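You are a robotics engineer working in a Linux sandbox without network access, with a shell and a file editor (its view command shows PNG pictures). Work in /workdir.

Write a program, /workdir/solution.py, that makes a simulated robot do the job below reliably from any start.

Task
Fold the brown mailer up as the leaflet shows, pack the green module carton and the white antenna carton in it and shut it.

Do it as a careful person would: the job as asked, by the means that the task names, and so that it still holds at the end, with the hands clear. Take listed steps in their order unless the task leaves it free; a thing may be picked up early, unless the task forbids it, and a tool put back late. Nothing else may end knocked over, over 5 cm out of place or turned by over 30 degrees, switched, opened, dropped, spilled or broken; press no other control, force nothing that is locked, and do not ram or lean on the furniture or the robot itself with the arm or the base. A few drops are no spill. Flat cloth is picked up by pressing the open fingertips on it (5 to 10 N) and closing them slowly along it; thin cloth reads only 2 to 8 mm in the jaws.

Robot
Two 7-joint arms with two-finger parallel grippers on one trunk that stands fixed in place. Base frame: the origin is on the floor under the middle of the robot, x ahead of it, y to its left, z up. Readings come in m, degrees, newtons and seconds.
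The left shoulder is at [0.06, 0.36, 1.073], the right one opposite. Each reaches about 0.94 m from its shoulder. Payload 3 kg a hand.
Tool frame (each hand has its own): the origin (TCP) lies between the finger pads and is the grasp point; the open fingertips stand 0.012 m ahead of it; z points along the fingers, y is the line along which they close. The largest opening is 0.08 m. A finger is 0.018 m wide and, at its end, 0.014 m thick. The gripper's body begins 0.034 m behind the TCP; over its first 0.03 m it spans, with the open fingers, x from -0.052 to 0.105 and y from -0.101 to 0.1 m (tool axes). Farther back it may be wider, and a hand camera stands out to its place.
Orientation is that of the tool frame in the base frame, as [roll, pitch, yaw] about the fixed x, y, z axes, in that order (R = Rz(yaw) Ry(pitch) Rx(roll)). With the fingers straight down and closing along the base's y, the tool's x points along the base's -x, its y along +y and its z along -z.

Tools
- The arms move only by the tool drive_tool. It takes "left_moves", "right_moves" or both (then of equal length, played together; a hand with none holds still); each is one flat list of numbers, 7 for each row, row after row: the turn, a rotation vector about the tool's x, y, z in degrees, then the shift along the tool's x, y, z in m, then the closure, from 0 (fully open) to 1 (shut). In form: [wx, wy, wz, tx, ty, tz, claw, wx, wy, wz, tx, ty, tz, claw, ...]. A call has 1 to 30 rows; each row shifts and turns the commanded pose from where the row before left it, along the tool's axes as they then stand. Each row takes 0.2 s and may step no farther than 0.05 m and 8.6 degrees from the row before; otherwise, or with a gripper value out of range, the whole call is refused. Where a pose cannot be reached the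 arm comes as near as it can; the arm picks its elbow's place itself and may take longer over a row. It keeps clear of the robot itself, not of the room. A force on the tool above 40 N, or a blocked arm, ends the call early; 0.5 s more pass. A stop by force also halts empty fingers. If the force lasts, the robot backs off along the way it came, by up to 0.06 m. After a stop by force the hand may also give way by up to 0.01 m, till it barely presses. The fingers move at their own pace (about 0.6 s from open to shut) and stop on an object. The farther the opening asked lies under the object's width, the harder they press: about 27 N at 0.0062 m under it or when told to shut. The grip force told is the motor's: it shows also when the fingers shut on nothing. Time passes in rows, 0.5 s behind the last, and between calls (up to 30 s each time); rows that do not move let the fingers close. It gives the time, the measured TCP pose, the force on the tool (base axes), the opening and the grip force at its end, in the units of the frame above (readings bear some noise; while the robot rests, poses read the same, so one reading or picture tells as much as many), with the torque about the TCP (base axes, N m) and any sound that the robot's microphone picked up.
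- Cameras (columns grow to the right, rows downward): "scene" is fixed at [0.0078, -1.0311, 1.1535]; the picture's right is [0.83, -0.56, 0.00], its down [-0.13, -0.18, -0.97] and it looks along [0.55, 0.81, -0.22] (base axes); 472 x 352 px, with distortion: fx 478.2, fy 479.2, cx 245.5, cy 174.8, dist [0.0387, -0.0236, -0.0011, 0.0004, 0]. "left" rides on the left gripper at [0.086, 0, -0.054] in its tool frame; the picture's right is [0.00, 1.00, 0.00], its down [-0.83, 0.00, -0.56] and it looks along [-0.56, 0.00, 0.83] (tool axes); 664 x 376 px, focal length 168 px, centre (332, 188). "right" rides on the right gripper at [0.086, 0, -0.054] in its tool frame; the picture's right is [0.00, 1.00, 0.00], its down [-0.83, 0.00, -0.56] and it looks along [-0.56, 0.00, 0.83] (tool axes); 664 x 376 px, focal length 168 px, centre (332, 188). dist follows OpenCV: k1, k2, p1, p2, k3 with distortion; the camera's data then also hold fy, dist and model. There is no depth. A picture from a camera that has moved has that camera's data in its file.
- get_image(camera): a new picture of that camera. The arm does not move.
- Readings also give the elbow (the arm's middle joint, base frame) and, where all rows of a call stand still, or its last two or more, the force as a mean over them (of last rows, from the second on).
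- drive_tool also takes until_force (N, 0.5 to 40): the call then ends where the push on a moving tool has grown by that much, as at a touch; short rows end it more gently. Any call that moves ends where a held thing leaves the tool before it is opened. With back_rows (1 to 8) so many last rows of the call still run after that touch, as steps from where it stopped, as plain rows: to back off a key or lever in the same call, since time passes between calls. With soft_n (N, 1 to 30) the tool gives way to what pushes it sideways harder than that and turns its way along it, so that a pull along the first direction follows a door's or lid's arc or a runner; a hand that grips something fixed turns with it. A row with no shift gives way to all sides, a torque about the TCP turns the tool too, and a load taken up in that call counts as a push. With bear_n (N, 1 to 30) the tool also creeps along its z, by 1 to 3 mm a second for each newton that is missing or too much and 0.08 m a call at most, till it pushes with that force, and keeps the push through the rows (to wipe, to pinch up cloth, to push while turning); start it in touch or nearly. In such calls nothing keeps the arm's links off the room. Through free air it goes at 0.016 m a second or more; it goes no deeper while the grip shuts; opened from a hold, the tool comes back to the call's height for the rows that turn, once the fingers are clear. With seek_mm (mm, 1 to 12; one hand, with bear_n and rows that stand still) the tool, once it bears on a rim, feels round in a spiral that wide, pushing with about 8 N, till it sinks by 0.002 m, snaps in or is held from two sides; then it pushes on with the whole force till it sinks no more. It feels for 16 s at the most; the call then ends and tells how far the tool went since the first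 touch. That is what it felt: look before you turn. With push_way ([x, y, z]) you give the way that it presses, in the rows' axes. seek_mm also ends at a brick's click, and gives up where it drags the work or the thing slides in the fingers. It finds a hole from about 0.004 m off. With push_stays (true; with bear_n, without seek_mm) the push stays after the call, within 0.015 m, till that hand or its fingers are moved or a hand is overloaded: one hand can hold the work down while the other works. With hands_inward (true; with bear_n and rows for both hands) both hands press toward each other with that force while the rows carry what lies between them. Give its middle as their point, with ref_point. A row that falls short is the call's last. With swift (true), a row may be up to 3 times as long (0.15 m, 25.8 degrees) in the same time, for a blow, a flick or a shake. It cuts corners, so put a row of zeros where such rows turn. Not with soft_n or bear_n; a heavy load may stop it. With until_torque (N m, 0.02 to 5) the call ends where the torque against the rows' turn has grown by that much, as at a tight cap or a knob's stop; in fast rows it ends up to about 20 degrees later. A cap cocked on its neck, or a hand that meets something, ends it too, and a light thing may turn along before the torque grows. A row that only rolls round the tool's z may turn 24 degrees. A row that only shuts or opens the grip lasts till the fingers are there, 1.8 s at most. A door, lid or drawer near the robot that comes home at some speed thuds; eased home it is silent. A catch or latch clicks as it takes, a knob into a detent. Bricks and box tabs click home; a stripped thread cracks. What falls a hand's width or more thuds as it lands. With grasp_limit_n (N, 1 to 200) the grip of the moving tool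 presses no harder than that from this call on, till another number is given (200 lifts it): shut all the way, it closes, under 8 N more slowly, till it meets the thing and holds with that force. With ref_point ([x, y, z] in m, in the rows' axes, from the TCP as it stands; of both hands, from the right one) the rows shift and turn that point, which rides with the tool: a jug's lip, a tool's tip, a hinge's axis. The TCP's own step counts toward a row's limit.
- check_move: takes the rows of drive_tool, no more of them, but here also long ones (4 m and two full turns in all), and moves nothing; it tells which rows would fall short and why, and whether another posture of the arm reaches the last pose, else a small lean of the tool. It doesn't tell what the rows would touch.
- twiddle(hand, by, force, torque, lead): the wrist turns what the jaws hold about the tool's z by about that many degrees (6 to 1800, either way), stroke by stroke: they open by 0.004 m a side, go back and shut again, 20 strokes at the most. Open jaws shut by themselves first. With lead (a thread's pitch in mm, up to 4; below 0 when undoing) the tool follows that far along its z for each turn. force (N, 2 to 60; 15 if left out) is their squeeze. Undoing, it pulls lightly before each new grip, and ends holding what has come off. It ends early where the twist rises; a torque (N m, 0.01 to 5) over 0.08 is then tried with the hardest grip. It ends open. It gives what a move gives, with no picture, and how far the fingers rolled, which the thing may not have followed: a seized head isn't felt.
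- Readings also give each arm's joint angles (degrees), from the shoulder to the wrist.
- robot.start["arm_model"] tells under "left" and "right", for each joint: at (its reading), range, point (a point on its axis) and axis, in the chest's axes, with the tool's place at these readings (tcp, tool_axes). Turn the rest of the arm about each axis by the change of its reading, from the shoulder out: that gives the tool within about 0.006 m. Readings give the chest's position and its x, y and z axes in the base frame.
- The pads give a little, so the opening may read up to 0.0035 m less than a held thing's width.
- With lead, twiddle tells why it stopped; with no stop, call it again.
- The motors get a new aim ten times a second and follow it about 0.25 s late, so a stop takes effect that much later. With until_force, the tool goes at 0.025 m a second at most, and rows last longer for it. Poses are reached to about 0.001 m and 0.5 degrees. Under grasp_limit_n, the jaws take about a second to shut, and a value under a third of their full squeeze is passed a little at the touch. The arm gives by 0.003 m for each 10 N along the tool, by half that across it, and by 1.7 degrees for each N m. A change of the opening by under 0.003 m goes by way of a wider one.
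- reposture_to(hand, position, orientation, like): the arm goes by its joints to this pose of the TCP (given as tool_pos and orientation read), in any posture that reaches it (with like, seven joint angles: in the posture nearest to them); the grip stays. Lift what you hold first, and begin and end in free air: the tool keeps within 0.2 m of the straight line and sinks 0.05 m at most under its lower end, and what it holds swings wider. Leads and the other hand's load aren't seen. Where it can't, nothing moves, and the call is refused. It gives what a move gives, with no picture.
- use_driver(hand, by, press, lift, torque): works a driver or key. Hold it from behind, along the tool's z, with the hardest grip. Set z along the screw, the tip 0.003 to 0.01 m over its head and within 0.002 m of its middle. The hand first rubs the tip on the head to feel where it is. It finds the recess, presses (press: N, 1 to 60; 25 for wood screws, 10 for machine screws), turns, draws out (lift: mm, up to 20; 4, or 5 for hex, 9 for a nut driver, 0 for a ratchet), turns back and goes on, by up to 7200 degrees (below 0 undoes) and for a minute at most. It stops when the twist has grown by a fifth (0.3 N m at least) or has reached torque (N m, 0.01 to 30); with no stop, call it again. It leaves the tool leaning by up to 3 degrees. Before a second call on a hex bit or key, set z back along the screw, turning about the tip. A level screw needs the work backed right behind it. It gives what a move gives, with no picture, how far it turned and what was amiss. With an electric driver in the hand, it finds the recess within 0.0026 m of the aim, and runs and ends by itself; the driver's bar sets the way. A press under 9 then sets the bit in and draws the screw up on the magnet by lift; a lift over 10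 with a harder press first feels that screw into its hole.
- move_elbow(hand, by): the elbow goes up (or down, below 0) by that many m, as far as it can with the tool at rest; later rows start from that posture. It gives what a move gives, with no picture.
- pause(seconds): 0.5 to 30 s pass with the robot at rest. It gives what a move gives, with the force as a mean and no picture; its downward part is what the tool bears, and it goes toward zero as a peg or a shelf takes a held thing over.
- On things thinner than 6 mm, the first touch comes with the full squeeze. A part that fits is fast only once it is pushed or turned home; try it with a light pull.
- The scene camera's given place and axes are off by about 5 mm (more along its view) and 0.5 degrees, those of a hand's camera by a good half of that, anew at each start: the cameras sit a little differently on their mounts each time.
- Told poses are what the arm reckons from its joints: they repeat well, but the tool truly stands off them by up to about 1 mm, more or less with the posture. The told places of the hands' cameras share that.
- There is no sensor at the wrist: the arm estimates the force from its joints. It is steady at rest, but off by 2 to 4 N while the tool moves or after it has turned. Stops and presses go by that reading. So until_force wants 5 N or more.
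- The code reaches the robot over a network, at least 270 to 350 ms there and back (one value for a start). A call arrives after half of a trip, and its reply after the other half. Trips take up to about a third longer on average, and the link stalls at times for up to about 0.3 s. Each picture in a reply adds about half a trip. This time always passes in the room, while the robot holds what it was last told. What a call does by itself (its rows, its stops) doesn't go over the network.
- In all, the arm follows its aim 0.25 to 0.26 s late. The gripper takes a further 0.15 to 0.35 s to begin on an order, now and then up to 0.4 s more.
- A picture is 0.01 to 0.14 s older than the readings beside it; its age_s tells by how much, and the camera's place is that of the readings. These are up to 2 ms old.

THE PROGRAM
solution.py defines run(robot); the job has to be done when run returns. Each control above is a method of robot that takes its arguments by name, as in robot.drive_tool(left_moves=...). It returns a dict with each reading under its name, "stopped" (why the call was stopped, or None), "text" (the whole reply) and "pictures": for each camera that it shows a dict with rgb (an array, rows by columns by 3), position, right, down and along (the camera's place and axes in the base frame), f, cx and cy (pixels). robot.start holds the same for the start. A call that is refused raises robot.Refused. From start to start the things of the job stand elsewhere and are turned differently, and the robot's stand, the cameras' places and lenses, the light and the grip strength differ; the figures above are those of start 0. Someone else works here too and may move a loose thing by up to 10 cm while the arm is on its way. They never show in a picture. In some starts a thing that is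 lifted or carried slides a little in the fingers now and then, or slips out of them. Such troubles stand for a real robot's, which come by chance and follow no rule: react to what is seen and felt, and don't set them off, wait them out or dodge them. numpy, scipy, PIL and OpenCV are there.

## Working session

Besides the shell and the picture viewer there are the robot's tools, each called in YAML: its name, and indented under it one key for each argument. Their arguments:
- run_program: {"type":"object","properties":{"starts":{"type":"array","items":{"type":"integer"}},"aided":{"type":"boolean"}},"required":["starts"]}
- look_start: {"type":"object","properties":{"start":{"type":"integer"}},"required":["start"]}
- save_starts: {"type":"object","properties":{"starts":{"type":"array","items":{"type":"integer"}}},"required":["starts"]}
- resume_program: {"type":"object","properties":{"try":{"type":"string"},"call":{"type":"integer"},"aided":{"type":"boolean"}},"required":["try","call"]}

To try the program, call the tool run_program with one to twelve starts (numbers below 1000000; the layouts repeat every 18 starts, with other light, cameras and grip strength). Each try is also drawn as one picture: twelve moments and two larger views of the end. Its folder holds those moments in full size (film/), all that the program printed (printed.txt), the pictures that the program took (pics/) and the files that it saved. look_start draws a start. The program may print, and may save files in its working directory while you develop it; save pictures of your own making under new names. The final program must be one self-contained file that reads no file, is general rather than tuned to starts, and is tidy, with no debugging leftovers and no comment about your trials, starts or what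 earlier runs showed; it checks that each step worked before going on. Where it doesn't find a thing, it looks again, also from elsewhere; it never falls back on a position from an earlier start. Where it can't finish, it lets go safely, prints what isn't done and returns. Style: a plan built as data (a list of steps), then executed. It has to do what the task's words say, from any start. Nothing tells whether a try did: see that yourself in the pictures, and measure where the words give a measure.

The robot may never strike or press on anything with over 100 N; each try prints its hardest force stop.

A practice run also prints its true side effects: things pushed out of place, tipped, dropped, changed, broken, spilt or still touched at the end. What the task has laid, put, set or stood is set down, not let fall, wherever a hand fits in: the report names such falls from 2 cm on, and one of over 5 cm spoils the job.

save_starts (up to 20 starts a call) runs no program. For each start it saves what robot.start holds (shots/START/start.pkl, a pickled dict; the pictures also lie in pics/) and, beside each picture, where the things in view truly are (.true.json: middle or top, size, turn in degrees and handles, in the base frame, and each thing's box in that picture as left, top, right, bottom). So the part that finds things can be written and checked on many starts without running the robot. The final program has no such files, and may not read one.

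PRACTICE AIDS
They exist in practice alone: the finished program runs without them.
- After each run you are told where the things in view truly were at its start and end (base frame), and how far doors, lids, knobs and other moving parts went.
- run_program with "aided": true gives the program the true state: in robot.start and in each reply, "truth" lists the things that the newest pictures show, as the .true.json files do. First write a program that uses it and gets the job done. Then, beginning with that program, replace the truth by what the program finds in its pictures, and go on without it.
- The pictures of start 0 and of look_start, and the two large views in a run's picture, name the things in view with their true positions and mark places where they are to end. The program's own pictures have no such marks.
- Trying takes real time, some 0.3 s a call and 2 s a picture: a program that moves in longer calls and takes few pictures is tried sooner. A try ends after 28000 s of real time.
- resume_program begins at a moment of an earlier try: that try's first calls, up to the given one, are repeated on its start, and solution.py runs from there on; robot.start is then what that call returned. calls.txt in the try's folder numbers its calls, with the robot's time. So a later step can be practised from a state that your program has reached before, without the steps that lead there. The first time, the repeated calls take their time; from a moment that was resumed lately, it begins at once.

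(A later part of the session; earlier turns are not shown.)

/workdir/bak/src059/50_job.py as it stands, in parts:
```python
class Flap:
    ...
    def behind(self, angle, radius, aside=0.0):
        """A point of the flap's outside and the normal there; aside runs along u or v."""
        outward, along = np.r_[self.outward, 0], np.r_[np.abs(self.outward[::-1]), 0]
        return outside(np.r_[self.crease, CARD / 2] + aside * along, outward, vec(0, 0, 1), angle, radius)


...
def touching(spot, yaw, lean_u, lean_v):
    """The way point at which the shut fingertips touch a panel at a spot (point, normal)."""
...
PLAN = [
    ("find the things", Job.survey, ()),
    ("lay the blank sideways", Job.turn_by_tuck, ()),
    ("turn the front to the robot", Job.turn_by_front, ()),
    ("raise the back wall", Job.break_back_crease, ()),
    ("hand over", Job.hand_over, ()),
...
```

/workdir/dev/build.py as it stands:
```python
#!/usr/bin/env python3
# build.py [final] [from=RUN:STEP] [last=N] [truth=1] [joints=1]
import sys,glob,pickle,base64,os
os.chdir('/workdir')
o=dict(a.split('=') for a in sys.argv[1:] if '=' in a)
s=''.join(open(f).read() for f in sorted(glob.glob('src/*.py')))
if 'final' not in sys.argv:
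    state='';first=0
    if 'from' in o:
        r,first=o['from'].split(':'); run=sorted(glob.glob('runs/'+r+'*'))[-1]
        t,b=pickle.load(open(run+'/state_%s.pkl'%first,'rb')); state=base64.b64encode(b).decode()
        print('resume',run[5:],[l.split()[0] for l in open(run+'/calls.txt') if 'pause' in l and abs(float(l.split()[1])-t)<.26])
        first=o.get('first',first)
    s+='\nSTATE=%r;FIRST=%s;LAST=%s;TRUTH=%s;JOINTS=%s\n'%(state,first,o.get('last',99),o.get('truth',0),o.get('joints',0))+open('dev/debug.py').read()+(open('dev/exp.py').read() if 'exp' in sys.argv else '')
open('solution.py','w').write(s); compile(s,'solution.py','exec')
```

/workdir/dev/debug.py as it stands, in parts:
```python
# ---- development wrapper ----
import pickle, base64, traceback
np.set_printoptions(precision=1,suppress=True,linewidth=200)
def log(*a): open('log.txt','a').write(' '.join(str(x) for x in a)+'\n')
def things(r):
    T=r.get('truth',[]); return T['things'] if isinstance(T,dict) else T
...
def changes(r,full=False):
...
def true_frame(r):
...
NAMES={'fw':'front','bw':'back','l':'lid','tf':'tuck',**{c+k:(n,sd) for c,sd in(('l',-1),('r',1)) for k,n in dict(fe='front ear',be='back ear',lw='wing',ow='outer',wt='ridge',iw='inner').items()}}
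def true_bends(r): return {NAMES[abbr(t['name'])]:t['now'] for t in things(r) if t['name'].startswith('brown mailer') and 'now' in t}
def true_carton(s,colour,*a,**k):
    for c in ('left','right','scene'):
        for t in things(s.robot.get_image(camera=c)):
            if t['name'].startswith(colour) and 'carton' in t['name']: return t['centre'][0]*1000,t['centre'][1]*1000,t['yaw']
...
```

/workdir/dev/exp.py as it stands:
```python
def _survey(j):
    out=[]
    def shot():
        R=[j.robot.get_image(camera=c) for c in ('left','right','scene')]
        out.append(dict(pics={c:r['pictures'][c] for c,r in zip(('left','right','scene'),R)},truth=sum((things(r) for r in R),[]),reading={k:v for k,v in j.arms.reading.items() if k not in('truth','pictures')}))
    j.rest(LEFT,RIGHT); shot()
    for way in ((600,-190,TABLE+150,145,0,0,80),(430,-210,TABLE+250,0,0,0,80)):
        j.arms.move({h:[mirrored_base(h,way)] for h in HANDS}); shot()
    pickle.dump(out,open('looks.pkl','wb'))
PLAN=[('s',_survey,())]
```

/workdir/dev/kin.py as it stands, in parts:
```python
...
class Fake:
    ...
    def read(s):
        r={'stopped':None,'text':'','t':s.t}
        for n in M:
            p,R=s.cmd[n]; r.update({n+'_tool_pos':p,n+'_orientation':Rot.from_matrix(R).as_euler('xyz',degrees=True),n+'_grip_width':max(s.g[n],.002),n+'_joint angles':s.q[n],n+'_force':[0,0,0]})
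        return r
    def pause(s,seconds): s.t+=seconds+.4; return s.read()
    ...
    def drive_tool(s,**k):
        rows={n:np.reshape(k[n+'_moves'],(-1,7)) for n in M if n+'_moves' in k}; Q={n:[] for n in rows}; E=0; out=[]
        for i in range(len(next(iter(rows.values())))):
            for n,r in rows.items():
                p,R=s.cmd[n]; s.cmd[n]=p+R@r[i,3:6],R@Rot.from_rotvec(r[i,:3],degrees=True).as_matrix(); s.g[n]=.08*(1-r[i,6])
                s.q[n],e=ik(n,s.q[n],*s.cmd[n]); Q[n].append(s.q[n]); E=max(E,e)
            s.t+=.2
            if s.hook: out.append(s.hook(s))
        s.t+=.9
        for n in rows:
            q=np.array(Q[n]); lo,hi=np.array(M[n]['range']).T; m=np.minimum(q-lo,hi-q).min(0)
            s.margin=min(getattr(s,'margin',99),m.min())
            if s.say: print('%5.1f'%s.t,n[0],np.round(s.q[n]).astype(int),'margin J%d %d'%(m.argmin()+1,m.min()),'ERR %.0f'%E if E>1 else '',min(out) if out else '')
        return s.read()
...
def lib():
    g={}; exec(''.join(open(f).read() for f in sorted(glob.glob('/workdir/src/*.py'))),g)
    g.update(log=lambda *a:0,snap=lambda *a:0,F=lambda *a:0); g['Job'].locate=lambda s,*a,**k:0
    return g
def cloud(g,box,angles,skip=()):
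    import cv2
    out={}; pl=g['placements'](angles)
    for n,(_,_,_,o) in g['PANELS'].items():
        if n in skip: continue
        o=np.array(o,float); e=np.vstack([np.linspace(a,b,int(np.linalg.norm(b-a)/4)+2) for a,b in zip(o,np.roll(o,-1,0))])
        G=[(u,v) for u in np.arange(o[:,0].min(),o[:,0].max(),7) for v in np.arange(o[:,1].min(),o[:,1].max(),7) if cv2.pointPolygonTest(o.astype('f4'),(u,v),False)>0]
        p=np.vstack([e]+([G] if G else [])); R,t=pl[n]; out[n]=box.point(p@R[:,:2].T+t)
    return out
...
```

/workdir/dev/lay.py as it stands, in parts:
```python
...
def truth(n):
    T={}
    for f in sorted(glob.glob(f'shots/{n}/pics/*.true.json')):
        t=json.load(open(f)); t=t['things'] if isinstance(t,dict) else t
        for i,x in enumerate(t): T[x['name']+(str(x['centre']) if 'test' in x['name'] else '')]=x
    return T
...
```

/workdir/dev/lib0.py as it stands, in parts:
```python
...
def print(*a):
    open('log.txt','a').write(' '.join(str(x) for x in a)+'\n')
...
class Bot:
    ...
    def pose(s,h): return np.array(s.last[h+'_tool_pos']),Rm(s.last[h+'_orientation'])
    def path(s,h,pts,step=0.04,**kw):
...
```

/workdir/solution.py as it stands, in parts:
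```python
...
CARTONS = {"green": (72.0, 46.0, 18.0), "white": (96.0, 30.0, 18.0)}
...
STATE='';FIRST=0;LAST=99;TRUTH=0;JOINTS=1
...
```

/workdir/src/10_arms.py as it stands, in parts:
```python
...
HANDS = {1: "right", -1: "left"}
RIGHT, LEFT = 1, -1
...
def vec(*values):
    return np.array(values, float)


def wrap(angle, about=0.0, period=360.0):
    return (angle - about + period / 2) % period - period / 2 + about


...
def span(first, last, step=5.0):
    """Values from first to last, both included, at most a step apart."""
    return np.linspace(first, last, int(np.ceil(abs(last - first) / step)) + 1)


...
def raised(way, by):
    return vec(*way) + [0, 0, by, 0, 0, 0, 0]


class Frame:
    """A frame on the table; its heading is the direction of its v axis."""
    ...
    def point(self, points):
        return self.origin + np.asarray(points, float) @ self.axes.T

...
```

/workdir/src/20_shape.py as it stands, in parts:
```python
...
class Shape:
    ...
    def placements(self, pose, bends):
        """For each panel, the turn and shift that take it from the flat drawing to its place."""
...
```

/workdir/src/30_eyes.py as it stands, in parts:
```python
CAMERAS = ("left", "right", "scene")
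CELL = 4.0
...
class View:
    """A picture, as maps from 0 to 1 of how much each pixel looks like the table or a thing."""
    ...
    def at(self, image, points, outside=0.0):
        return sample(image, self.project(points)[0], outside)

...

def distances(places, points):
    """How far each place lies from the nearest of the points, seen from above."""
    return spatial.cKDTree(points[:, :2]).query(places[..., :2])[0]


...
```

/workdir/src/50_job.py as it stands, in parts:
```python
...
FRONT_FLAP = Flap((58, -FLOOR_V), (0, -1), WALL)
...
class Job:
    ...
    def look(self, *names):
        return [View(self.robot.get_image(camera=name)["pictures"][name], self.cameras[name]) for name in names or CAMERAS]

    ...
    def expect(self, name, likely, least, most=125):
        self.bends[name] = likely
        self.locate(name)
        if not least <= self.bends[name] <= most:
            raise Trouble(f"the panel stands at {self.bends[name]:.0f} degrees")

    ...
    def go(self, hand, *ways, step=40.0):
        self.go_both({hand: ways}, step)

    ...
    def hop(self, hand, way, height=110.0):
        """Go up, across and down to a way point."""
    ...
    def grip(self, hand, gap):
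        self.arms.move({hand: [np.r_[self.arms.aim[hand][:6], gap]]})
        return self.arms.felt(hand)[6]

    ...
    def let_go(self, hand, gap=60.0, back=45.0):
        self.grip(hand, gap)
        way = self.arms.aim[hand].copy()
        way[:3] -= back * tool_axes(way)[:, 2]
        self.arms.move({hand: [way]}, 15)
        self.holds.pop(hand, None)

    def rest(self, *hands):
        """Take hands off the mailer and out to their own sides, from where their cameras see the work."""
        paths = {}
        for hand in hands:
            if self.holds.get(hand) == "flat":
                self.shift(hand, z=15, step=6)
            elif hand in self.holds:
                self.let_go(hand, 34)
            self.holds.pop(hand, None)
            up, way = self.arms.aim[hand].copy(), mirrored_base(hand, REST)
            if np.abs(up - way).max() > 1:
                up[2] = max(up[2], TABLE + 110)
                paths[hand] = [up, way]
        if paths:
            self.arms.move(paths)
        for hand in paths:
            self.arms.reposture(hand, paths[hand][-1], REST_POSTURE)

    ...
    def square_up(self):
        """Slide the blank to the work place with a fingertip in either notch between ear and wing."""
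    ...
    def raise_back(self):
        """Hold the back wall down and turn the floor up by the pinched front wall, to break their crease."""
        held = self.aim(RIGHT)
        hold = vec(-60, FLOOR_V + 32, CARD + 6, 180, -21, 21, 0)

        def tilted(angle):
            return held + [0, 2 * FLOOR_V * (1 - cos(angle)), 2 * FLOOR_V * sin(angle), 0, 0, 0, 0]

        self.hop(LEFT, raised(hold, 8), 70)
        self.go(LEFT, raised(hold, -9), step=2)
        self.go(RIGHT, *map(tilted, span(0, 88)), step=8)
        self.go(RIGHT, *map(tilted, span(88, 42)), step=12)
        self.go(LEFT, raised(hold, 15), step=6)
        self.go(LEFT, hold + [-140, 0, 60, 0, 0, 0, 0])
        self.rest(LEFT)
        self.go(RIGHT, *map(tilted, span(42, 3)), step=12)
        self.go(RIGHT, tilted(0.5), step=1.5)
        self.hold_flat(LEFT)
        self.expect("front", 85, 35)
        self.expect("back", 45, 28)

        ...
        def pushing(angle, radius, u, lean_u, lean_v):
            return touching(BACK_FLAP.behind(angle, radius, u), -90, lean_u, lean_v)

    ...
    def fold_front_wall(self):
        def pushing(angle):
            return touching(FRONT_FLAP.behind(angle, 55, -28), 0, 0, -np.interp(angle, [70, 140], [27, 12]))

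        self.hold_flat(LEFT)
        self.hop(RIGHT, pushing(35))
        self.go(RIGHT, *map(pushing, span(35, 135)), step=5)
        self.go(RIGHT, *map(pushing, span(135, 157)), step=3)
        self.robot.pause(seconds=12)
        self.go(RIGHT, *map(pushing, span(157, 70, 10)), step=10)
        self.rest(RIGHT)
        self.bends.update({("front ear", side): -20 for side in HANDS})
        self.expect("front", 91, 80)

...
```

View /workdir/pics/m.png

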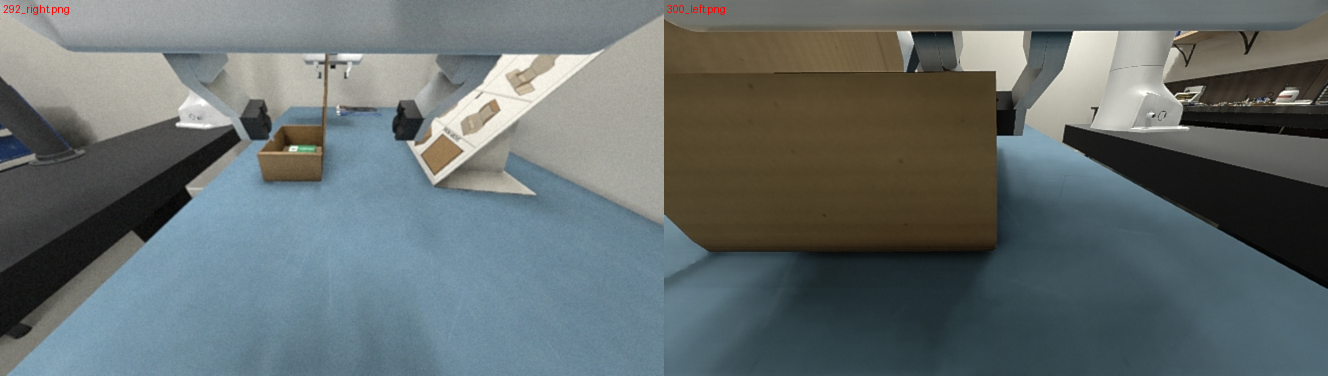

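```bash
cd /workdir; df -h . | tail -1; python3 - <<'E'
s=open('src/50_job.py').read()
s=s.replace("self.let_go(hand, 34)","self.let_go(hand, 46)")
s=s.replace("""        self.expect("front", 85, 35)
        self.expect("back", 45, 28)""","""        self.bends["front"] = 50
        self.expect("back", 35, 24)""")
open('src/50_job.py','w').write(s)
s=open('src/30_eyes.py').read()
s=s.replace("def distances(",'''def carton_among(view, places, colour):
    """Whether a good part of a carton's top is seen at these cells inside the mailer."""
    green = view.at(view.maps["green"], places)
    light = view.at(view.light, places)
    white = (1 - view.at(view.card, places, 1)) * (light > np.median(light) + 0.2)
    found = green > 0.6 if colour == "green" else (white > 0.5) & ~ndimage.binary_dilation(green > 0.6, iterations=2)
    return found.sum() * CELL ** 2 > 0.3 * np.prod(CARTONS[colour][:2])


def distances(''')
open('src/30_eyes.py','w').write(s)
s=open('dev/debug.py').read()
s=s[:s.index('def true_carton')].replace("import pickle, base64, traceback","import pickle, base64, traceback, zlib")+'''
LOOKS=[];NPIC=[0];TR=[[]]
def _look(s,*names):
    R={n:s.robot.get_image(camera=n) for n in names or CAMERAS}; TR[0]=sum((things(r) for r in R.values()),[]); V=[]
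    for n,r in R.items():
        V.append(View(r['pictures'][n],s.cameras[n])); V[-1].n=(NPIC[0],n); NPIC[0]+=1
    return V
Job.look=_look
def rec(fn,views,*a):
    LOOKS.append(dict(fn=fn,step=CUR[0],n=[v.n for v in views],a=a,cams={k:dict(c.__dict__) for k,c in JOB.cameras.items()},truth=TR[0])); pickle.dump(LOOKS,open('looks.pkl','wb'))
INV={v:k for k,v in NAMES.items()}
_follow=follow
def follow(views,pose,bends,doubtful):
    rec('follow',views,pose,dict(bends),doubtful); p,b=_follow(views,pose,bends,doubtful); r={'truth':TR[0]}; T=true_frame(r); tb=true_bends(r)
    e=np.r_[p[:2]-T.pose[:2],wrap(p[2]-T.pose[2])] if T else vec(0)
    log('   see#%d'%(len(LOOKS)-1),p,'%.2f'%SHARE[0],*(['ERR',e] if np.abs(e).max()>1.5 else []),*['%s=%d/%s'%(INV[k],v,'%d'%tb[k] if k in tb else '?') for k,v in b.items() if k in doubtful or abs(tb.get(k,v)-v)>6],'|',changes(r))
    return p,b
_fit=fit;SHARE=[0]
def fit(*a,**k):
    r=_fit(*a,**k); SHARE[0]=r[2]; return r
_spot=spot_carton
def spot_carton(views,colour):
    rec('spot_carton',views,colour); p=_spot(views,colour); t=[t for t in TR[0] if t['name'].startswith(colour) and 'carton' in t['name']]
    e=np.r_[p[:2]-1000*vec(*t[0]['centre'][:2]),wrap(p[2]-t[0]['yaw'],0,180)] if t and p is not None else vec(0)
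    if p is None or abs(e).max()>2 or len(views)==1: log('   carton#%d'%(len(LOOKS)-1),colour,p,'%.2f'%SHARE[0],e)
    return p
_among=carton_among
def carton_among(view,*a):
    rec('carton_among',[view],*a); r=_among(view,*a); log('   among#%d'%(len(LOOKS)-1),r); return r or TRUTH
def snap(*cams):
    JOB.look(*(cams or ('scene',))); log('   snap',NPIC[0],changes({'truth':TR[0]}))
_init=Job.__init__
def init(job,robot):
    global JOB
    JOB=job; _init(job,robot)
    if STATE:
        st=pickle.loads(zlib.decompress(base64.b64decode(STATE))); job.arms.aim=st.pop('aim')
        for k,d in st.pop('cameras').items(): job.cameras[k].__dict__.update(d)
        job.__dict__.update({k:(Frame(*v[1:]) if isinstance(v,tuple) and v[:1]==('Frame',) else v) for k,v in st.items()})
Job.__init__=init
class Stop(Exception): pass
CUR=[-1];FAILS=[0]
def wrapped(i,step):
    def act(job,*a):
        if i<FIRST and CUR[0]<0: return
        CUR[0]=i
        st={k:(('Frame',*v.pose) if isinstance(v,Frame) else v) for k,v in job.__dict__.items() if k not in('robot','arms')}
        t=job.robot.pause(seconds=.5)['t']; st['aim']=job.arms.aim; st['cameras']={k:c.__dict__ for k,c in job.cameras.items()}
        if job.room is not None: st['room']=job.room.round().astype('i2')
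        if not __import__('os').path.exists('state_%d.pkl'%i): pickle.dump((t,zlib.compress(pickle.dumps(st))),open('state_%d.pkl'%i,'wb'))
        log('STEP',i,step.name,t)
        if i>LAST: raise Stop()
        try: step.action(job,*a)
        except Exception as e:
            known=isinstance(e,(Trouble,job.robot.Refused)); FAILS[0]+=1
            log('FAIL',repr(e)[:170] if known else traceback.format_exc(),[[round(x) for x in job.arms.reading[n+'_joint angles']] for n in ('left','right')]); snap('left','right','scene')
            if not known or FAILS[0]>MAXFAIL: raise Stop()
            raise
    return step._replace(action=act)
_run=run
def run(robot):
    PLAN[:]=[wrapped(i,s) for i,s in enumerate(PLAN+[Step('end',lambda j:0)])]
    try: _run(robot)
    except Stop: pass
def F(h): return vec(*JOB.arms.reading[HANDS[h]+'_force'])@JOB.box.axes
'''
open('dev/debug.py','w').write(s)
s=open('dev/build.py').read()
s=s.replace("JOINTS=%s\\n'","JOINTS=%s;MAXFAIL=%s\\n'").replace("o.get('joints',0))","o.get('joints',0),o.get('fails',4))")
open('dev/build.py','w').write(s)
s=open('dev/kin.py').read()
s=s.replace("out={}; pl=g['placements'](angles)","out={}; pl=dict(zip(g['PANELS'],g['MAILER'].placements(box.pose,angles)))").replace("out[n]=box.point(p@R[:,:2].T+t)","out[n]=p@R[:,:2].T+t")
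s=s.replace("s.margin=min(getattr(s,'margin',99),m.min())","s.margin=min(getattr(s,'margin',(99,)),(round(m.min()),n[0]+'J%d'%(m.argmin()+1))); s.E=max(getattr(s,'E',0),E); s.jump=max(getattr(s,'jump',0),np.abs(np.diff(q,axis=0)).max() if len(q)>1 else 0)")
open('dev/kin.py','w').write(s)
E
cat > dev/dry.py <<'E'
# offline dry run of the whole plan: joint margins per step
import sys; sys.path.insert(0,'/workdir/dev')
from kin import *
from lay import truth
g=lib();globals().update(g)
Job.seize=lambda s,h,w,n:s.grip(h,0)
Job.look=lambda s,*a:[0]
g['spot_carton']=lambda v,c:vec(650,330 if c=='green' else -330,20); g['carton_among']=lambda *a:True
_f=Job.felt
def felt(s,h):
    w=_f(s,h); w[6]=30
    if w[2]<70 and w[1]<-100: w[1]=min(w[1],-133)
    return w
Job.felt=felt
def tell(r): o='%d%s%s%s'%(*r.margin,' E%d'%r.E if r.E>1 else '',' j%d'%r.jump if r.jump>30 else ''); r.margin=(99,'');r.E=r.jump=0; return o
if __name__=='__main__':
  for x in map(float,sys.argv[1:]):
    r=Fake(); r.say=False; r.margin=(99,'');r.E=r.jump=0; j=Job(r); j.work=j.box=Frame(x,0,0); j.rest(LEFT,RIGHT); j.cartons={c:g['spot_carton'](0,c) for c in CARTONS}; o=[]
    for i,s in enumerate(PLAN):
        if s.action in (Job.survey,Job.clear_room,Job.square_up): continue
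        s.action(j,*s.arguments); o.append('%d:%s'%(i,tell(r)))
    print(x,round(r.t),' | '.join(o))
  if len(sys.argv)==1:
    for n in range(18):
        t=truth(n)['brown mailer']; r=Fake(); r.say=False; j=Job(r); j.box=Frame(t['centre'][0]*1000,t['centre'][1]*1000,wrap(t['yaw']+90)); j.work=Frame(420 if n in(1,14) else 470,0,0)
        j.rest(LEFT,RIGHT); j.square_up(); print(n,tell(r),round(r.t),end=' | ')
E
(python3 dev/dry.py 415 &  python3 dev/dry.py 470; wait); python3 dev/dry.py
```

```text
/dev/vda        252G  1.8G   80G   3% /
470.0 749 4:16rJ4 | 5:18lJ7 | 6:27rJ7 | 7:0rJ7 E115 j33 | 8:25rJ4 | 9:14rJ4 | 10:25lJ4 | 11:14lJ4 | 12:25rJ4 | 14:24rJ4 | 15:24lJ4 | 16:21lJ4 | 17:21rJ4 | 18:23lJ4 | 19:22lJ4 | 20:22rJ4 | 21:31rJ4
415.0 751 4:10rJ4 | 5:15lJ7 | 6:29rJ7 | 7:0rJ7 E146 j35 | 8:16rJ4 | 9:7rJ4 | 10:16lJ4 | 11:7lJ4 | 12:16rJ4 | 14:14rJ4 | 15:14lJ4 | 16:11lJ4 | 17:11rJ4 | 18:16lJ4 | 19:15lJ4 | 20:15rJ4 | 21:25lJ4
0 36lJ4 18 | 1 15rJ4 21 | 2 38lJ4 18 | 3 21rJ4 43 | 4 34rJ2 20 | 5 36lJ4 19 | 6 21rJ4 43 | 7 21lJ4 43 | 8 21lJ4 43 | 9 21rJ4 45 | 10 38lJ4 18 | 11 29rJ4 22 | 12 21rJ4 43 | 13 38lJ4 17 | 14 14lJ4 47 | 15 38lJ4 19 | 16 35rJ4 19 | 17 38lJ4 19 | 
```

```bash
cd /workdir; python3 - <<'E'
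s=open('src/50_job.py').read()
s=s.replace("""        self.hop(RIGHT, pushing(35))
""","""        self.go(RIGHT, (80, -100, 120, 20, -15, -5, 0))
        self.hop(RIGHT, pushing(35))
""")
open('src/50_job.py','w').write(s)
s=open('dev/kin.py').read()
s=s.replace("s.E=max(getattr","s.sing=min(getattr(s,'sing',99),np.abs(q[:,5]).min()); s.E=max(getattr")
open('dev/kin.py','w').write(s)
s=open('dev/dry.py').read()
s=s.replace("if r.jump>30 else ''); ","if r.jump>30 else '')+(' s%d'%r.sing if r.sing<7 else ''); r.sing=99; ")
open('dev/dry.py','w').write(s)
E
(python3 dev/dry.py 415 430 &  python3 dev/dry.py 450 475; wait)
```

```text
450.0 751 4:14rJ4 s6 | 5:17lJ7 | 6:28rJ7 | 7:0rJ7 E127 j33 s1 | 8:22rJ4 | 9:11rJ4 | 10:22lJ4 | 11:11lJ4 | 12:22rJ4 | 14:20rJ4 | 15:20lJ4 | 16:17lJ4 | 17:17rJ4 | 18:20lJ4 | 19:19lJ4 | 20:19rJ4 | 21:29rJ4
475.0 750 4:17rJ4 | 5:18lJ7 | 6:27rJ7 | 7:0rJ7 E112 j31 s2 | 8:26rJ4 | 9:14rJ4 | 10:26lJ4 | 11:14lJ4 | 12:26rJ4 | 14:24rJ4 | 15:25lJ4 | 16:22lJ4 | 17:22rJ4 | 18:24lJ4 | 19:23lJ4 | 20:23rJ4 | 21:31rJ4
415.0 753 4:10rJ4 s4 | 5:15lJ7 | 6:29rJ7 | 7:0rJ7 E146 j34 s1 | 8:16rJ4 | 9:7rJ4 | 10:16lJ4 | 11:7lJ4 | 12:16rJ4 | 14:14rJ4 | 15:14lJ4 | 16:11lJ4 | 17:11rJ4 | 18:16lJ4 s6 | 19:15lJ4 s6 | 20:15rJ4 s6 | 21:25lJ4
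430.0 752 4:12rJ4 s5 | 5:16lJ7 | 6:28rJ7 | 7:0rJ7 E138 j34 s1 | 8:18rJ4 | 9:9rJ4 | 10:18lJ4 | 11:9lJ4 | 12:19rJ4 | 14:17rJ4 | 15:17lJ4 | 16:14lJ4 | 17:14rJ4 | 18:18lJ4 s6 | 19:17lJ4 s6 | 20:17rJ4 s6 | 21:27lJ4
```

```bash
cd /workdir; cat > /tmp/t4.py <<'E'
import sys; sys.path.insert(0,'/workdir/dev')
from dry import *
for st in map(int,sys.argv[2:]):
    r=Fake(); r.say=False; j=Job(r); j.work=j.box=Frame(float(sys.argv[1]),0,0); j.rest(LEFT,RIGHT); r.say=True
    PLAN[st].action(j,*PLAN[st].arguments)
E
python3 /tmp/t4.py 470 7 | grep " r"; python3 /tmp/t4.py 415 4 | grep " r" | tail -6;  sed -n 33,41p runs/043_start0/log.txt | cut -c1-150
```

```text
 12.0 r [ 45   4   1 147 -23  39  45] margin J4 21  
 14.1 r [ 47   5   0 150 -75  20 118] margin J7 0  
 15.8 r [ 37  22   9 142 -99  23 119] margin J7 0 ERR 116 
 22.7 r [ 37  22   1 139 -51  12  87] margin J7 0 ERR 115 
 24.2 r [ 36  23   1 138 -45  12  81] margin J7 34  
 27.3 r [ 37  27   0 135 -41  11  77] margin J4 35  
 43.8 r [ 43  18   1 142 -92  19 119] margin J7 0 ERR 74 
 48.3 r [   3    6    0  136   31   42 -112] margin J7 0 ERR 31 
 37.4 r [ 56  -4   0 162   4  24  52] margin J4 12  
 41.3 r [ 51  -2   0 159 -78  21  35] margin J4 10  
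 43.0 r [  51   18    0  150 -105   21   64] margin J4 18  
 47.1 r [  47   16    0  149 -103   21   57] margin J4 24  
 48.2 r [  47   16    0  149 -103   21   57] margin J4 25  
 56.7 r [ 32  16  11 151 -13  14 -35] margin J4 22  
STEP 6 fold the front wall (1,) 191.1
198.7 R 30 -112 25 0 0 -27 0 | 
205.5 R 30 -34 49 0 0 -15 0 err [-0.  -1.7  0.7] | fw=125
206.9 R 30 -27 45 0 0 -13 0 err [-0.3 -1.5  0.9] | fw=133
209.9 R 30 -12 26 0 0 -12 0 err [-0.1 -5.4  8.3] | box=(474,-2,741,0,0) fw=147 lfe=-19 rfe=-19
[  7.  -18.1  21.8]
226.7 R 30 -90 50 0 0 -27 0 | fw=92 lfe=-27 rfe=-27
231.2 R 297 69 170 90 20 0 80 err [-0.6 -1.3 -0.1] | 
233.8 reposture 1 [ 0.2 -0.4  0.2  0.1  0.   0.2] [6, 4, -3, 139, 32, 41, -112]
```

```bash
cd /workdir; python3 - <<'E'
s=open('src/50_job.py').read()
s=s.replace("""        self.go(RIGHT, (80, -100, 120, 20, -15, -5, 0))
""","""        self.go(RIGHT, (80, -100, 120, 50, -15, -5, 0))
""")
s=s.replace("""            return touching(FRONT_FLAP.behind(angle, 55, -28), 0, 0, -np.interp(angle, [70, 140], [27, 12]))""","""            early = np.interp(angle, [70, 135], [1, 0])
            return touching(FRONT_FLAP.behind(angle, 55, -28), 45 * early, -6 * early, -12 - 15 * early)""")
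s=s.replace("""span(157, 70, 10)), step=10)
""","""span(157, 70, 10)), step=10)
        self.go(RIGHT, raised(pushing(70), 50), between)
""").replace("self.go(RIGHT, (80, -100, 120, 50, -15, -5, 0))","between = (80, -100, 120, 50, -15, -5, 0)\n        self.go(RIGHT, between)")
open('src/50_job.py','w').write(s)
E
(python3 dev/dry.py 415 &  python3 dev/dry.py 470; wait); python3 dev/build.py last=7 truth=1
```

```text
470.0 751 4:16rJ4 | 5:18lJ7 | 6:27rJ7 | 7:22rJ4 | 8:25rJ4 | 9:14rJ4 | 10:25lJ4 | 11:14lJ4 | 12:25rJ4 | 14:24rJ4 | 15:24lJ4 | 16:21lJ4 | 17:21rJ4 | 18:23lJ4 | 19:22lJ4 | 20:22rJ4 | 21:31rJ4
415.0 754 4:10rJ4 s4 | 5:15lJ7 | 6:29rJ7 | 7:16rJ4 | 8:16rJ4 | 9:7rJ4 | 10:16lJ4 | 11:7lJ4 | 12:16rJ4 | 14:14rJ4 | 15:14lJ4 | 16:11lJ4 | 17:11rJ4 | 18:16lJ4 s6 | 19:15lJ4 s6 | 20:15rJ4 s6 | 21:25lJ4
```

```bash
cd /workdir; python3 dev/build.py last=5 truth=1
cat > dev/r.sh <<'E'
#!/bin/bash
# r.sh [start] : last run's log; env S (from step) E (to step) N C; V=1 shows drives
cd /workdir; P=${P:-$(ls runs | tail -1 | cut -c1-3)}
for R in $(ls runs | grep -E "^${P}_start${1:-.*}\$"); do echo "== $(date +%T) $R"
awk -v s=${S:-0} -v e=${E:-99} '/^STEP/{n=$2} n>=s&&n<=e' runs/$R/log.txt | if [ -n "$V" ]; then grep -v -E "^[0-9.]+ [RL] [^e]*\| $"; else grep -v -E "^[0-9.]+ [RLr]" | grep -v -E "see#[0-9]+ \[[^]]*\] 0.[5-9][0-9] \|" | sed -E 's/^STEP ([0-9]+) .* ([0-9]+)\.[0-9]$/S\1@\2/; s/ +/ /g; s/\|.*//' | tr -d '\n' | sed 's/FAIL/\nFAIL/g; s/S\([0-9]*@\)/ ;S\1/g'; echo; fi | tail -n ${N:-60} | cut -c1-${C:-3000}; done
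E
```

```text
(no output)
```

run_program:
  starts: [1,14,7,11]
  aided: true

```text
start 1: the program ran to its end; ended at 279 s after 199 calls; force stops 7, the hardest at 40 N; side effects: trial box is still touched; picture: runs/061_start1/film.png
truly, at the start (base frame, m): brown mailer middle [0.418, -0.086, 0.741], turned -128.0 degrees; green module carton middle [0.541, 0.238, 0.749], turned -109.0 degrees; brown mailer inside top [0.421, -0.088, 0.743], turned -128.0 degrees; white antenna carton middle [0.549, -0.38, 0.749], turned -175.0 degrees; brown mailer right lid wing middle [0.497, -0.287, 0.741], turned to 0.0 degrees (shut 90.0, open 0.0); mailer leaflet middle [0.848, 0.081, 0.873], turned -89.0 degrees; brown mailer tuck flap middle [0.633, -0.253, 0.741], turned to -0.0 degrees (shut 90.0, open 0.0); brown mailer lid middle [0.564, -0.199, 0.741], turned to 0.0 degrees (shut 90.0, open 0.0); brown mailer right back ear middle [0.415, -0.239, 0.741], turned to 0.0 degrees (shut 90.0, open 0.0); brown mailer back wall middle [0.492, -0.143, 0.741], turned to -0.0 degrees (shut 90.0, open 0.0); red test plug middle [0.559, -0.5, 0.746], turned 90.0 degrees; brown mailer left inner wall middle [0.541, 0.071, 0.741], turned to 0.0 degrees (shut 90.0, open 0.0); brown mailer left lid wing middle [0.632, -0.113, 0.741], turned to 0.0 degrees (shut 90.0, open 0.0); brown mailer left wall top middle [0.52, 0.044, 0.741], turned to 0.0 degrees (shut 90.0, open 0.0); red test plug middle [0.559, -0.54, 0.746], turned 90.0 degrees; brown mailer right outer wall middle [0.338, -0.188, 0.741], turned to 0.0 degrees (shut 90.0, open 0.0)
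truly, at the end (base frame, m): brown mailer middle [0.43, 0.01, 0.741], turned -92.0 degrees; green module carton middle [0.576, 0.316, 0.749], turned 0.0 degrees; brown mailer inside top [0.434, 0.009, 0.743], turned -92.0 degrees; white antenna carton middle [0.549, -0.38, 0.749], turned -175.0 degrees; brown mailer front wall middle [0.338, 0.013, 0.742], turned to 0.9 degrees (shut 90.0, open 0.0); brown mailer right front ear middle [0.334, -0.109, 0.742], turned to 0.2 degrees (shut 90.0, open 0.0); brown mailer back wall middle [0.523, 0.006, 0.742], turned to 0.0 degrees (shut 90.0, open 0.0); brown mailer right outer wall middle [0.425, -0.12, 0.742], turned to 0.1 degrees (shut 90.0, open 0.0); brown mailer right back ear middle [0.517, -0.116, 0.742], turned to 0.8 degrees (shut 90.0, open 0.0); brown mailer right wall top middle [0.424, -0.155, 0.742], turned to -0.0 degrees (shut 90.0, open 0.0); brown mailer right inner wall middle [0.422, -0.189, 0.742], turned to -0.0 degrees (shut 90.0, open 0.0); brown mailer lid middle [0.615, 0.002, 0.742], turned to -0.0 degrees (shut 90.0, open 0.0); brown mailer right lid wing middle [0.611, -0.108, 0.742], turned to 0.0 degrees (shut 90.0, open 0.0); brown mailer left outer wall middle [0.435, 0.139, 0.742], turned to 0.1 degrees (shut 90.0, open 0.0); brown mailer left back ear middle [0.527, 0.128, 0.742], turned to 0.1 degrees (shut 90.0, open 0.0); brown mailer left front ear middle [0.343, 0.135, 0.742], turned to 0.9 degrees (shut 90.0, open 0.0)
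truly, parts that move: brown mailer right lid wing turns from 90 (shut) to 0 (open) degrees: 0 at the start, -0.1 to 0.4 on the way, 0 at the end; brown mailer tuck flap turns from 90 (shut) to 0 (open) degrees: -0 at the start, -0 to 0.2 on the way, 0.1 at the end; brown mailer lid turns from 90 (shut) to 0 (open) degrees: 0 at the start, -0.2 to 0.2 on the way, -0 at the end; brown mailer right back ear turns from 90 (shut) to 0 (open) degrees: 0 at the start, 0 to 1.1 on the way, 0.8 at the end; brown mailer back wall turns from 90 (shut) to 0 (open) degrees: -0 at the start, -0.1 to -0 on the way, 0 at the end; brown mailer left inner wall turns from 90 (shut) to 0 (open) degrees: 0 at the start, 0 to 0.7 on the way, 0.7 at the end; brown mailer left lid wing turns from 90 (shut) to 0 (open) degrees: 0 at the start, -0.2 to 0.3 on the way, 0 at the end; brown mailer left wall top turns from 90 (shut) to 0 (open) degrees: 0 at the start, 0 to 0.9 on the way, 0.7 at the end
Trouble in 'lay the blank square': stopped in row 13 (right hand): the force on the tool passed its limit at 40 N (the readings are from after the stop); the commanded pose is now the measured one
Trouble in drawing back: stopped in row 1 (right hand): the force on the tool passed its limit at 40 N (the readings are from after the stop); the commanded pose is now the measured one
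Trouble in 'lay the blank square': stopped in row 11 (right hand): the force on the tool passed its limit at 40 N (the readings are from after the stop); the commanded pose is now the measured one
Trouble in drawing back: stopped in row 1 (right hand): the force on the tool passed its limit at 40 N (the readings are from after the stop); the commanded pose is now the measured one
Trouble in 'lay the blank square': stopped in row 10 (right hand): the force on the tool passed its limit at 40 N (the readings are from after the stop); the commanded pose is now the measured one
Trouble in drawing back: stopped in row 1 (left hand): the force on the tool passed its limit at 40 N (the readings are from after the stop); the commanded pose is now the measured one
Trouble in 'lay the blank square': the blank does not follow the fingers

start 14: the program ran to its end; ended at 203 s after 127 calls; force stops 3, the hardest at 40 N; side effects: none; picture: runs/061_start14/film.png
truly, at the start (base frame, m): brown mailer middle [0.566, 0.126, 0.741], turned 57.0 degrees; green module carton middle [0.509, 0.427, 0.749], turned 52.0 degrees; brown mailer inside top [0.563, 0.128, 0.743], turned 57.0 degrees; white antenna carton middle [0.394, -0.137, 0.749], turned -97.0 degrees; brown mailer right lid wing middle [0.47, 0.319, 0.741], turned to 0.0 degrees (shut 90.0, open 0.0); brown mailer right back ear middle [0.556, 0.279, 0.741], turned to 0.0 degrees (shut 90.0, open 0.0); blue test plug middle [0.559, 0.555, 0.746], turned 90.0 degrees; blue test plug middle [0.559, 0.595, 0.746], turned 90.0 degrees; brown mailer right inner wall middle [0.674, 0.294, 0.741], turned to 0.0 degrees (shut 90.0, open 0.0); brown mailer right wall top middle [0.656, 0.265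, 0.741], turned to 0.0 degrees (shut 90.0, open 0.0); brown mailer right outer wall middle [0.637, 0.235, 0.741], turned to 0.0 degrees (shut 90.0, open 0.0); grey test plug middle [0.559, 0.615, 0.746], turned 90.0 degrees; brown mailer lid middle [0.411, 0.226, 0.741], turned to 0.0 degrees (shut 90.0, open 0.0); blue test lead middle [0.68, 0.575, 0.743]; brown mailer tuck flap middle [0.338, 0.274, 0.741], turned to -0.0 degrees (shut 90.0, open 0.0); brown mailer back wall middle [0.488, 0.177, 0.741], turned to -0.0 degrees (shut 90.0, open 0.0)
truly, at the end (base frame, m): brown mailer middle [0.425, -0.027, 0.742], turned -76.0 degrees; green module carton middle [0.509, 0.427, 0.749], turned 52.0 degrees; brown mailer inside top [0.429, -0.026, 0.743], turned -76.0 degrees; white antenna carton middle [0.521, -0.328, 0.749], turned 180.0 degrees; red test plug middle [0.559, -0.4, 0.746], turned 90.0 degrees; brown mailer right inner wall middle [0.473, -0.221, 0.742], turned to 0.0 degrees (shut 90.0, open 0.0); red test plug middle [0.559, -0.44, 0.746], turned 90.0 degrees; brown mailer right wall top middle [0.465, -0.187, 0.742], turned to 0.0 degrees (shut 90.0, open 0.0); red test lead middle [0.681, -0.42, 0.743]; brown mailer right back ear middle [0.543, -0.124, 0.742], turned to 0.0 degrees (shut 90.0, open 0.0); brown mailer left lid wing middle [0.579, 0.124, 0.742], turned to -0.0 degrees (shut 90.0, open 0.0); brown mailer right outer wall middle [0.456, -0.154, 0.742], turned to 0.0 degrees (shut 90.0, open 0.0); brown mailer left back ear middle [0.485, 0.113, 0.742], turned to 0.3 degrees (shut 90.0, open 0.0); yellow test lead middle [0.681, -0.48, 0.743]; brown mailer right lid wing middle [0.631, -0.09, 0.742], turned to -0.0 degrees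 (shut 90.0, open 0.0); brown mailer left inner wall middle [0.377, 0.166, 0.742], turned to 0.0 degrees (shut 90.0, open 0.0)
truly, parts that move: brown mailer right lid wing turns from 90 (shut) to 0 (open) degrees: 0 at the start, 0 to 1 on the way, -0 at the end; brown mailer right back ear turns from 90 (shut) to 0 (open) degrees: 0 at the start, -0.1 to 0.2 on the way, 0 at the end; brown mailer right inner wall turns from 90 (shut) to 0 (open) degrees: 0 at the start, 0 to 0 on the way, 0 at the end; brown mailer right wall top turns from 90 (shut) to 0 (open) degrees: 0 at the start, 0 to 0.1 on the way, 0 at the end; brown mailer right outer wall turns from 90 (shut) to 0 (open) degrees: 0 at the start, 0 to 0 on the way, 0 at the end; brown mailer lid turns from 90 (shut) to 0 (open) degrees: 0 at the start, 0 to 0.4 on the way, 0.2 at the end; brown mailer tuck flap turns from 90 (shut) to 0 (open) degrees: -0 at the start, -0 to -0 on the way, -0 at the end; brown mailer back wall turns from 90 (shut) to 0 (open) degrees: -0 at the start, -0.4 to -0 on the way, -0.3 at the end
Trouble in 'lay the blank square': stopped in row 26 (right hand): the force on the tool passed its limit at 40 N (the readings are from after the stop); the commanded pose is now the measured one
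Trouble in 'lay the blank square': stopped in row 15 (right hand): the force on the tool passed its limit at 40 N (the readings are from after the stop); the commanded pose is now the measured one
Trouble in 'lay the blank square': stopped in row 27 (left hand): the force on the tool passed its limit at 40 N (the readings are from after the stop); the commanded pose is now the measured one
Trouble in drawing back: the mailer is not seen as it should be
Trouble in drawing back: the mailer is not seen as it should be
Trouble in drawing back: the mailer is not seen as it should be
Not done: make room; lay the blank square; keep the room clear; raise the front wall; raise the back wall; fold the back wall; fold the front wall; fold the right back ear; fold the right front ear; fold the left back ear; fold the left front ear; set the back wall upright; keep the room clear; lock the right side wall; lock the left side wall; pack the green module carton; pack the white antenna carton; fold the tuck flap; fold the right wing; fold the left wing; shut the lid; end

start 7: the program ran to its end; ended at 195 s after 124 calls; force stops 5, the hardest at 40 N; side effects: none; picture: runs/061_start7/film.png
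truly, at the start (base frame, m): brown mailer middle [0.639, -0.016, 0.741], turned 59.0 degrees; green module carton middle [0.729, 0.291, 0.749], turned 126.0 degrees; brown mailer inside top [0.635, -0.014, 0.743], turned 59.0 degrees; white antenna carton middle [0.777, -0.305, 0.749], turned -127.0 degrees; brown mailer right lid wing middle [0.535, 0.174, 0.741], turned to 0.0 degrees (shut 90.0, open 0.0); brown mailer right back ear middle [0.622, 0.136, 0.741], turned to 0.0 degrees (shut 90.0, open 0.0); brown mailer lid middle [0.48, 0.078, 0.741], turned to 0.0 degrees (shut 90.0, open 0.0); brown mailer tuck flap middle [0.404, 0.123, 0.741], turned to -0.0 degrees (shut 90.0, open 0.0); blue test plug middle [0.709, 0.405, 0.746], turned 90.0 degrees; green test plug middle [0.709, -0.71, 0.746], turned 90.0 degrees; brown mailer right inner wall middle [0.74, 0.156, 0.741], turned to 0.0 degrees (shut 90.0, open 0.0); green test plug middle [0.709, -0.67, 0.746], turned 90.0 degrees; brown mailer right wall top middle [0.722, 0.126, 0.741], turned to 0.0 degrees (shut 90.0, open 0.0); yellow test plug middle [0.709, -0.65, 0.746], turned 90.0 degrees; brown mailer right outer wall middle [0.705, 0.096, 0.741], turned to 0.0 degrees (shut 90.0, open 0.0); brown mailer back wall middle [0.558, 0.032, 0.741], turned to -0.0 degrees (shut 90.0, open 0.0)
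truly, at the end (base frame, m): brown mailer middle [0.574, -0.026, 0.742], turned 58.0 degrees; green module carton middle [0.729, 0.291, 0.749], turned 126.0 degrees; brown mailer inside top [0.57, -0.024, 0.743], turned 58.0 degrees; white antenna carton middle [0.777, -0.305, 0.749], turned -127.0 degrees; brown mailer right back ear middle [0.562, 0.127, 0.742], turned to 0.4 degrees (shut 90.0, open 0.0); brown mailer left back ear middle [0.431, -0.08, 0.742], turned to 0.7 degrees (shut 90.0, open 0.0); brown mailer left lid wing middle [0.358, -0.02, 0.741], turned to -0.4 degrees (shut 90.0, open 0.0); brown mailer right lid wing middle [0.476, 0.167, 0.742], turned to -0.0 degrees (shut 90.0, open 0.0); brown mailer right outer wall middle [0.643, 0.084, 0.742], turned to 0.1 degrees (shut 90.0, open 0.0); brown mailer back wall middle [0.495, 0.024, 0.742], turned to 0.1 degrees (shut 90.0, open 0.0); brown mailer right wall top middle [0.662, 0.114, 0.742], turned to 0.8 degrees (shut 90.0, open 0.0); brown mailer lid middle [0.418, 0.073, 0.742], turned to -0.2 degrees (shut 90.0, open 0.0); brown mailer left outer wall middle [0.504, -0.136, 0.742], turned to -0.0 degrees (shut 90.0, open 0.0); brown mailer left wall top middle [0.485, -0.165, 0.742], turned to 0.1 degrees (shut 90.0, open 0.0); brown mailer right inner wall middle [0.68, 0.142, 0.743], turned to 0.9 degrees (shut 90.0, open 0.0); brown mailer left inner wall middle [0.467, -0.194, 0.742], turned to -0.1 degrees (shut 90.0, open 0.0)
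truly, parts that move: brown mailer right lid wing turns from 90 (shut) to 0 (open) degrees: 0 at the start, -0.5 to 0.4 on the way, -0 at the end; brown mailer right back ear turns from 90 (shut) to 0 (open) degrees: 0 at the start, 0 to 1 on the way, 0.4 at the end; brown mailer lid turns from 90 (shut) to 0 (open) degrees: 0 at the start, -0.5 to 0.1 on the way, -0.2 at the end; brown mailer tuck flap turns from 90 (shut) to 0 (open) degrees: -0 at the start, -0 to 0.1 on the way, 0.1 at the end; brown mailer right inner wall turns from 90 (shut) to 0 (open) degrees: 0 at the start, 0 to 1.1 on the way, 0.9 at the end; brown mailer right wall top turns from 90 (shut) to 0 (open) degrees: 0 at the start, 0 to 1.3 on the way, 0.8 at the end; brown mailer right outer wall turns from 90 (shut) to 0 (open) degrees: 0 at the start, 0 to 3 on the way, 0.1 at the end; brown mailer back wall turns from 90 (shut) to 0 (open) degrees: -0 at the start, -0.1 to 0.1 on the way, 0.1 at the end
Trouble in 'lay the blank square': stopped in row 14 (left hand): the force on the tool passed its limit at 40 N (the readings are from after the stop); the commanded pose is now the measured one
Trouble in 'lay the blank square': stopped in row 17 (left hand): the force on the tool passed its limit at 40 N (the readings are from after the stop); the commanded pose is now the measured one
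Trouble in 'lay the blank square': stopped in row 10 (left hand): the force on the tool passed its limit at 40 N (the readings are from after the stop); the commanded pose is now the measured one
Trouble in 'lay the blank square': stopped in row 11 (left hand): the force on the tool passed its limit at 40 N (the readings are from after the stop); the commanded pose is now the measured one

start 11: the program ran to its end; ended at 242 s after 155 calls; force stops 5, the hardest at 40 N; side effects: none; picture: runs/061_start11/film.png
truly, at the start (base frame, m): brown mailer middle [0.557, 0.126, 0.741], turned -152.0 degrees; green module carton middle [0.462, 0.331, 0.749], turned 138.0 degrees; brown mailer inside top [0.559, 0.122, 0.743], turned -152.0 degrees; white antenna carton middle [0.419, -0.148, 0.749], turned -172.0 degrees; brown mailer front wall middle [0.514, 0.208, 0.741], turned to 0.0 degrees (shut 90.0, open 0.0); brown mailer left front ear middle [0.623, 0.264, 0.741], turned to -0.0 degrees (shut 90.0, open 0.0); brown mailer right back ear middle [0.491, -0.012, 0.741], turned to 0.0 degrees (shut 90.0, open 0.0); brown mailer right lid wing middle [0.546, -0.09, 0.741], turned to 0.0 degrees (shut 90.0, open 0.0); brown mailer right front ear middle [0.406, 0.15, 0.741], turned to -0.0 degrees (shut 90.0, open 0.0); brown mailer left outer wall middle [0.672, 0.186, 0.741], turned to 0.0 degrees (shut 90.0, open 0.0); brown mailer right wall top middle [0.411, 0.049, 0.741], turned to 0.0 degrees (shut 90.0, open 0.0); brown mailer right outer wall middle [0.442, 0.065, 0.741], turned to 0.0 degrees (shut 90.0, open 0.0); brown mailer left wall top middle [0.703, 0.203, 0.741], turned to 0.0 degrees (shut 90.0, open 0.0);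 brown mailer right inner wall middle [0.381, 0.033, 0.741], turned to 0.0 degrees (shut 90.0, open 0.0); blue test plug middle [0.609, 0.505, 0.746], turned 90.0 degrees; brown mailer back wall middle [0.6, 0.043, 0.741], turned to -0.0 degrees (shut 90.0, open 0.0)
truly, at the end (base frame, m): brown mailer middle [0.478, 0.091, 0.742], turned -147.0 degrees; brown mailer inside top [0.48, 0.088, 0.743], turned -147.0 degrees; white antenna carton middle [0.56, -0.328, 0.749], turned -180.0 degrees; brown mailer left back ear middle [0.63, 0.08, 0.742], turned to 0.8 degrees (shut 90.0, open 0.0); brown mailer right back ear middle [0.425, -0.052, 0.742], turned to 0.2 degrees (shut 90.0, open 0.0); brown mailer right lid wing middle [0.486, -0.125, 0.742], turned to -0.0 degrees (shut 90.0, open 0.0); brown mailer left lid wing middle [0.671, -0.005, 0.742], turned to 0.1 degrees (shut 90.0, open 0.0); brown mailer left outer wall middle [0.587, 0.161, 0.742], turned to 0.0 degrees (shut 90.0, open 0.0); brown mailer right outer wall middle [0.369, 0.02, 0.742], turned to 0.1 degrees (shut 90.0, open 0.0); brown mailer left wall top middle [0.616, 0.18, 0.742], turned to 0.9 degrees (shut 90.0, open 0.0); brown mailer back wall middle [0.528, 0.013, 0.742], turned to -0.0 degrees (shut 90.0, open 0.0); brown mailer lid middle [0.578, -0.064, 0.742], turned to 0.0 degrees (shut 90.0, open 0.0); brown mailer right wall top middle [0.339, 0.001, 0.742], turned to -0.1 degrees (shut 90.0, open 0.0); brown mailer left inner wall middle [0.645, 0.199, 0.743], turned to 1.0 degrees (shut 90.0, open 0.0); brown mailer right inner wall middle [0.31, -0.017, 0.742], turned to -0.0 degrees (shut 90.0, open 0.0); brown mailer tuck flap middle [0.625, -0.138, 0.742], turned to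 0.3 degrees (shut 90.0, open 0.0)
truly, parts that move: brown mailer front wall turns from 90 (shut) to 0 (open) degrees: 0 at the start, 0 to 0.2 on the way, 0.1 at the end; brown mailer left front ear turns from 90 (shut) to 0 (open) degrees: -0 at the start, -0 to 1.2 on the way, 1 at the end; brown mailer right back ear turns from 90 (shut) to 0 (open) degrees: 0 at the start, 0 to 0.5 on the way, 0.2 at the end; brown mailer right lid wing turns from 90 (shut) to 0 (open) degrees: 0 at the start, -0.1 to 1.1 on the way, -0 at the end; brown mailer right front ear turns from 90 (shut) to 0 (open) degrees: -0 at the start, -0 to 0.2 on the way, 0.1 at the end; brown mailer left outer wall turns from 90 (shut) to 0 (open) degrees: 0 at the start, 0 to 4.2 on the way, 0 at the end; brown mailer right wall top turns from 90 (shut) to 0 (open) degrees: 0 at the start, -0.3 to 0.1 on the way, -0.1 at the end; brown mailer right outer wall turns from 90 (shut) to 0 (open) degrees: 0 at the start, 0 to 0.4 on the way, 0.1 at the end
Trouble in 'lay the blank square': stopped in row 17 (right hand): the force on the tool passed its limit at 40 N (the readings are from after the stop); the commanded pose is now the measured one
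Trouble in 'lay the blank square': stopped in row 15 (right hand): the force on the tool passed its limit at 40 N (the readings are from after the stop); the commanded pose is now the measured one
Trouble in 'lay the blank square': stopped in row 20 (right hand): the force on the tool passed its limit at 40 N (the readings are from after the stop); the commanded pose is now the measured one
Trouble in 'lay the blank square': stopped in row 5 (right hand): the force on the tool passed its limit at 40 N (the readings are from after the stop); the commanded pose is now the measured one
```

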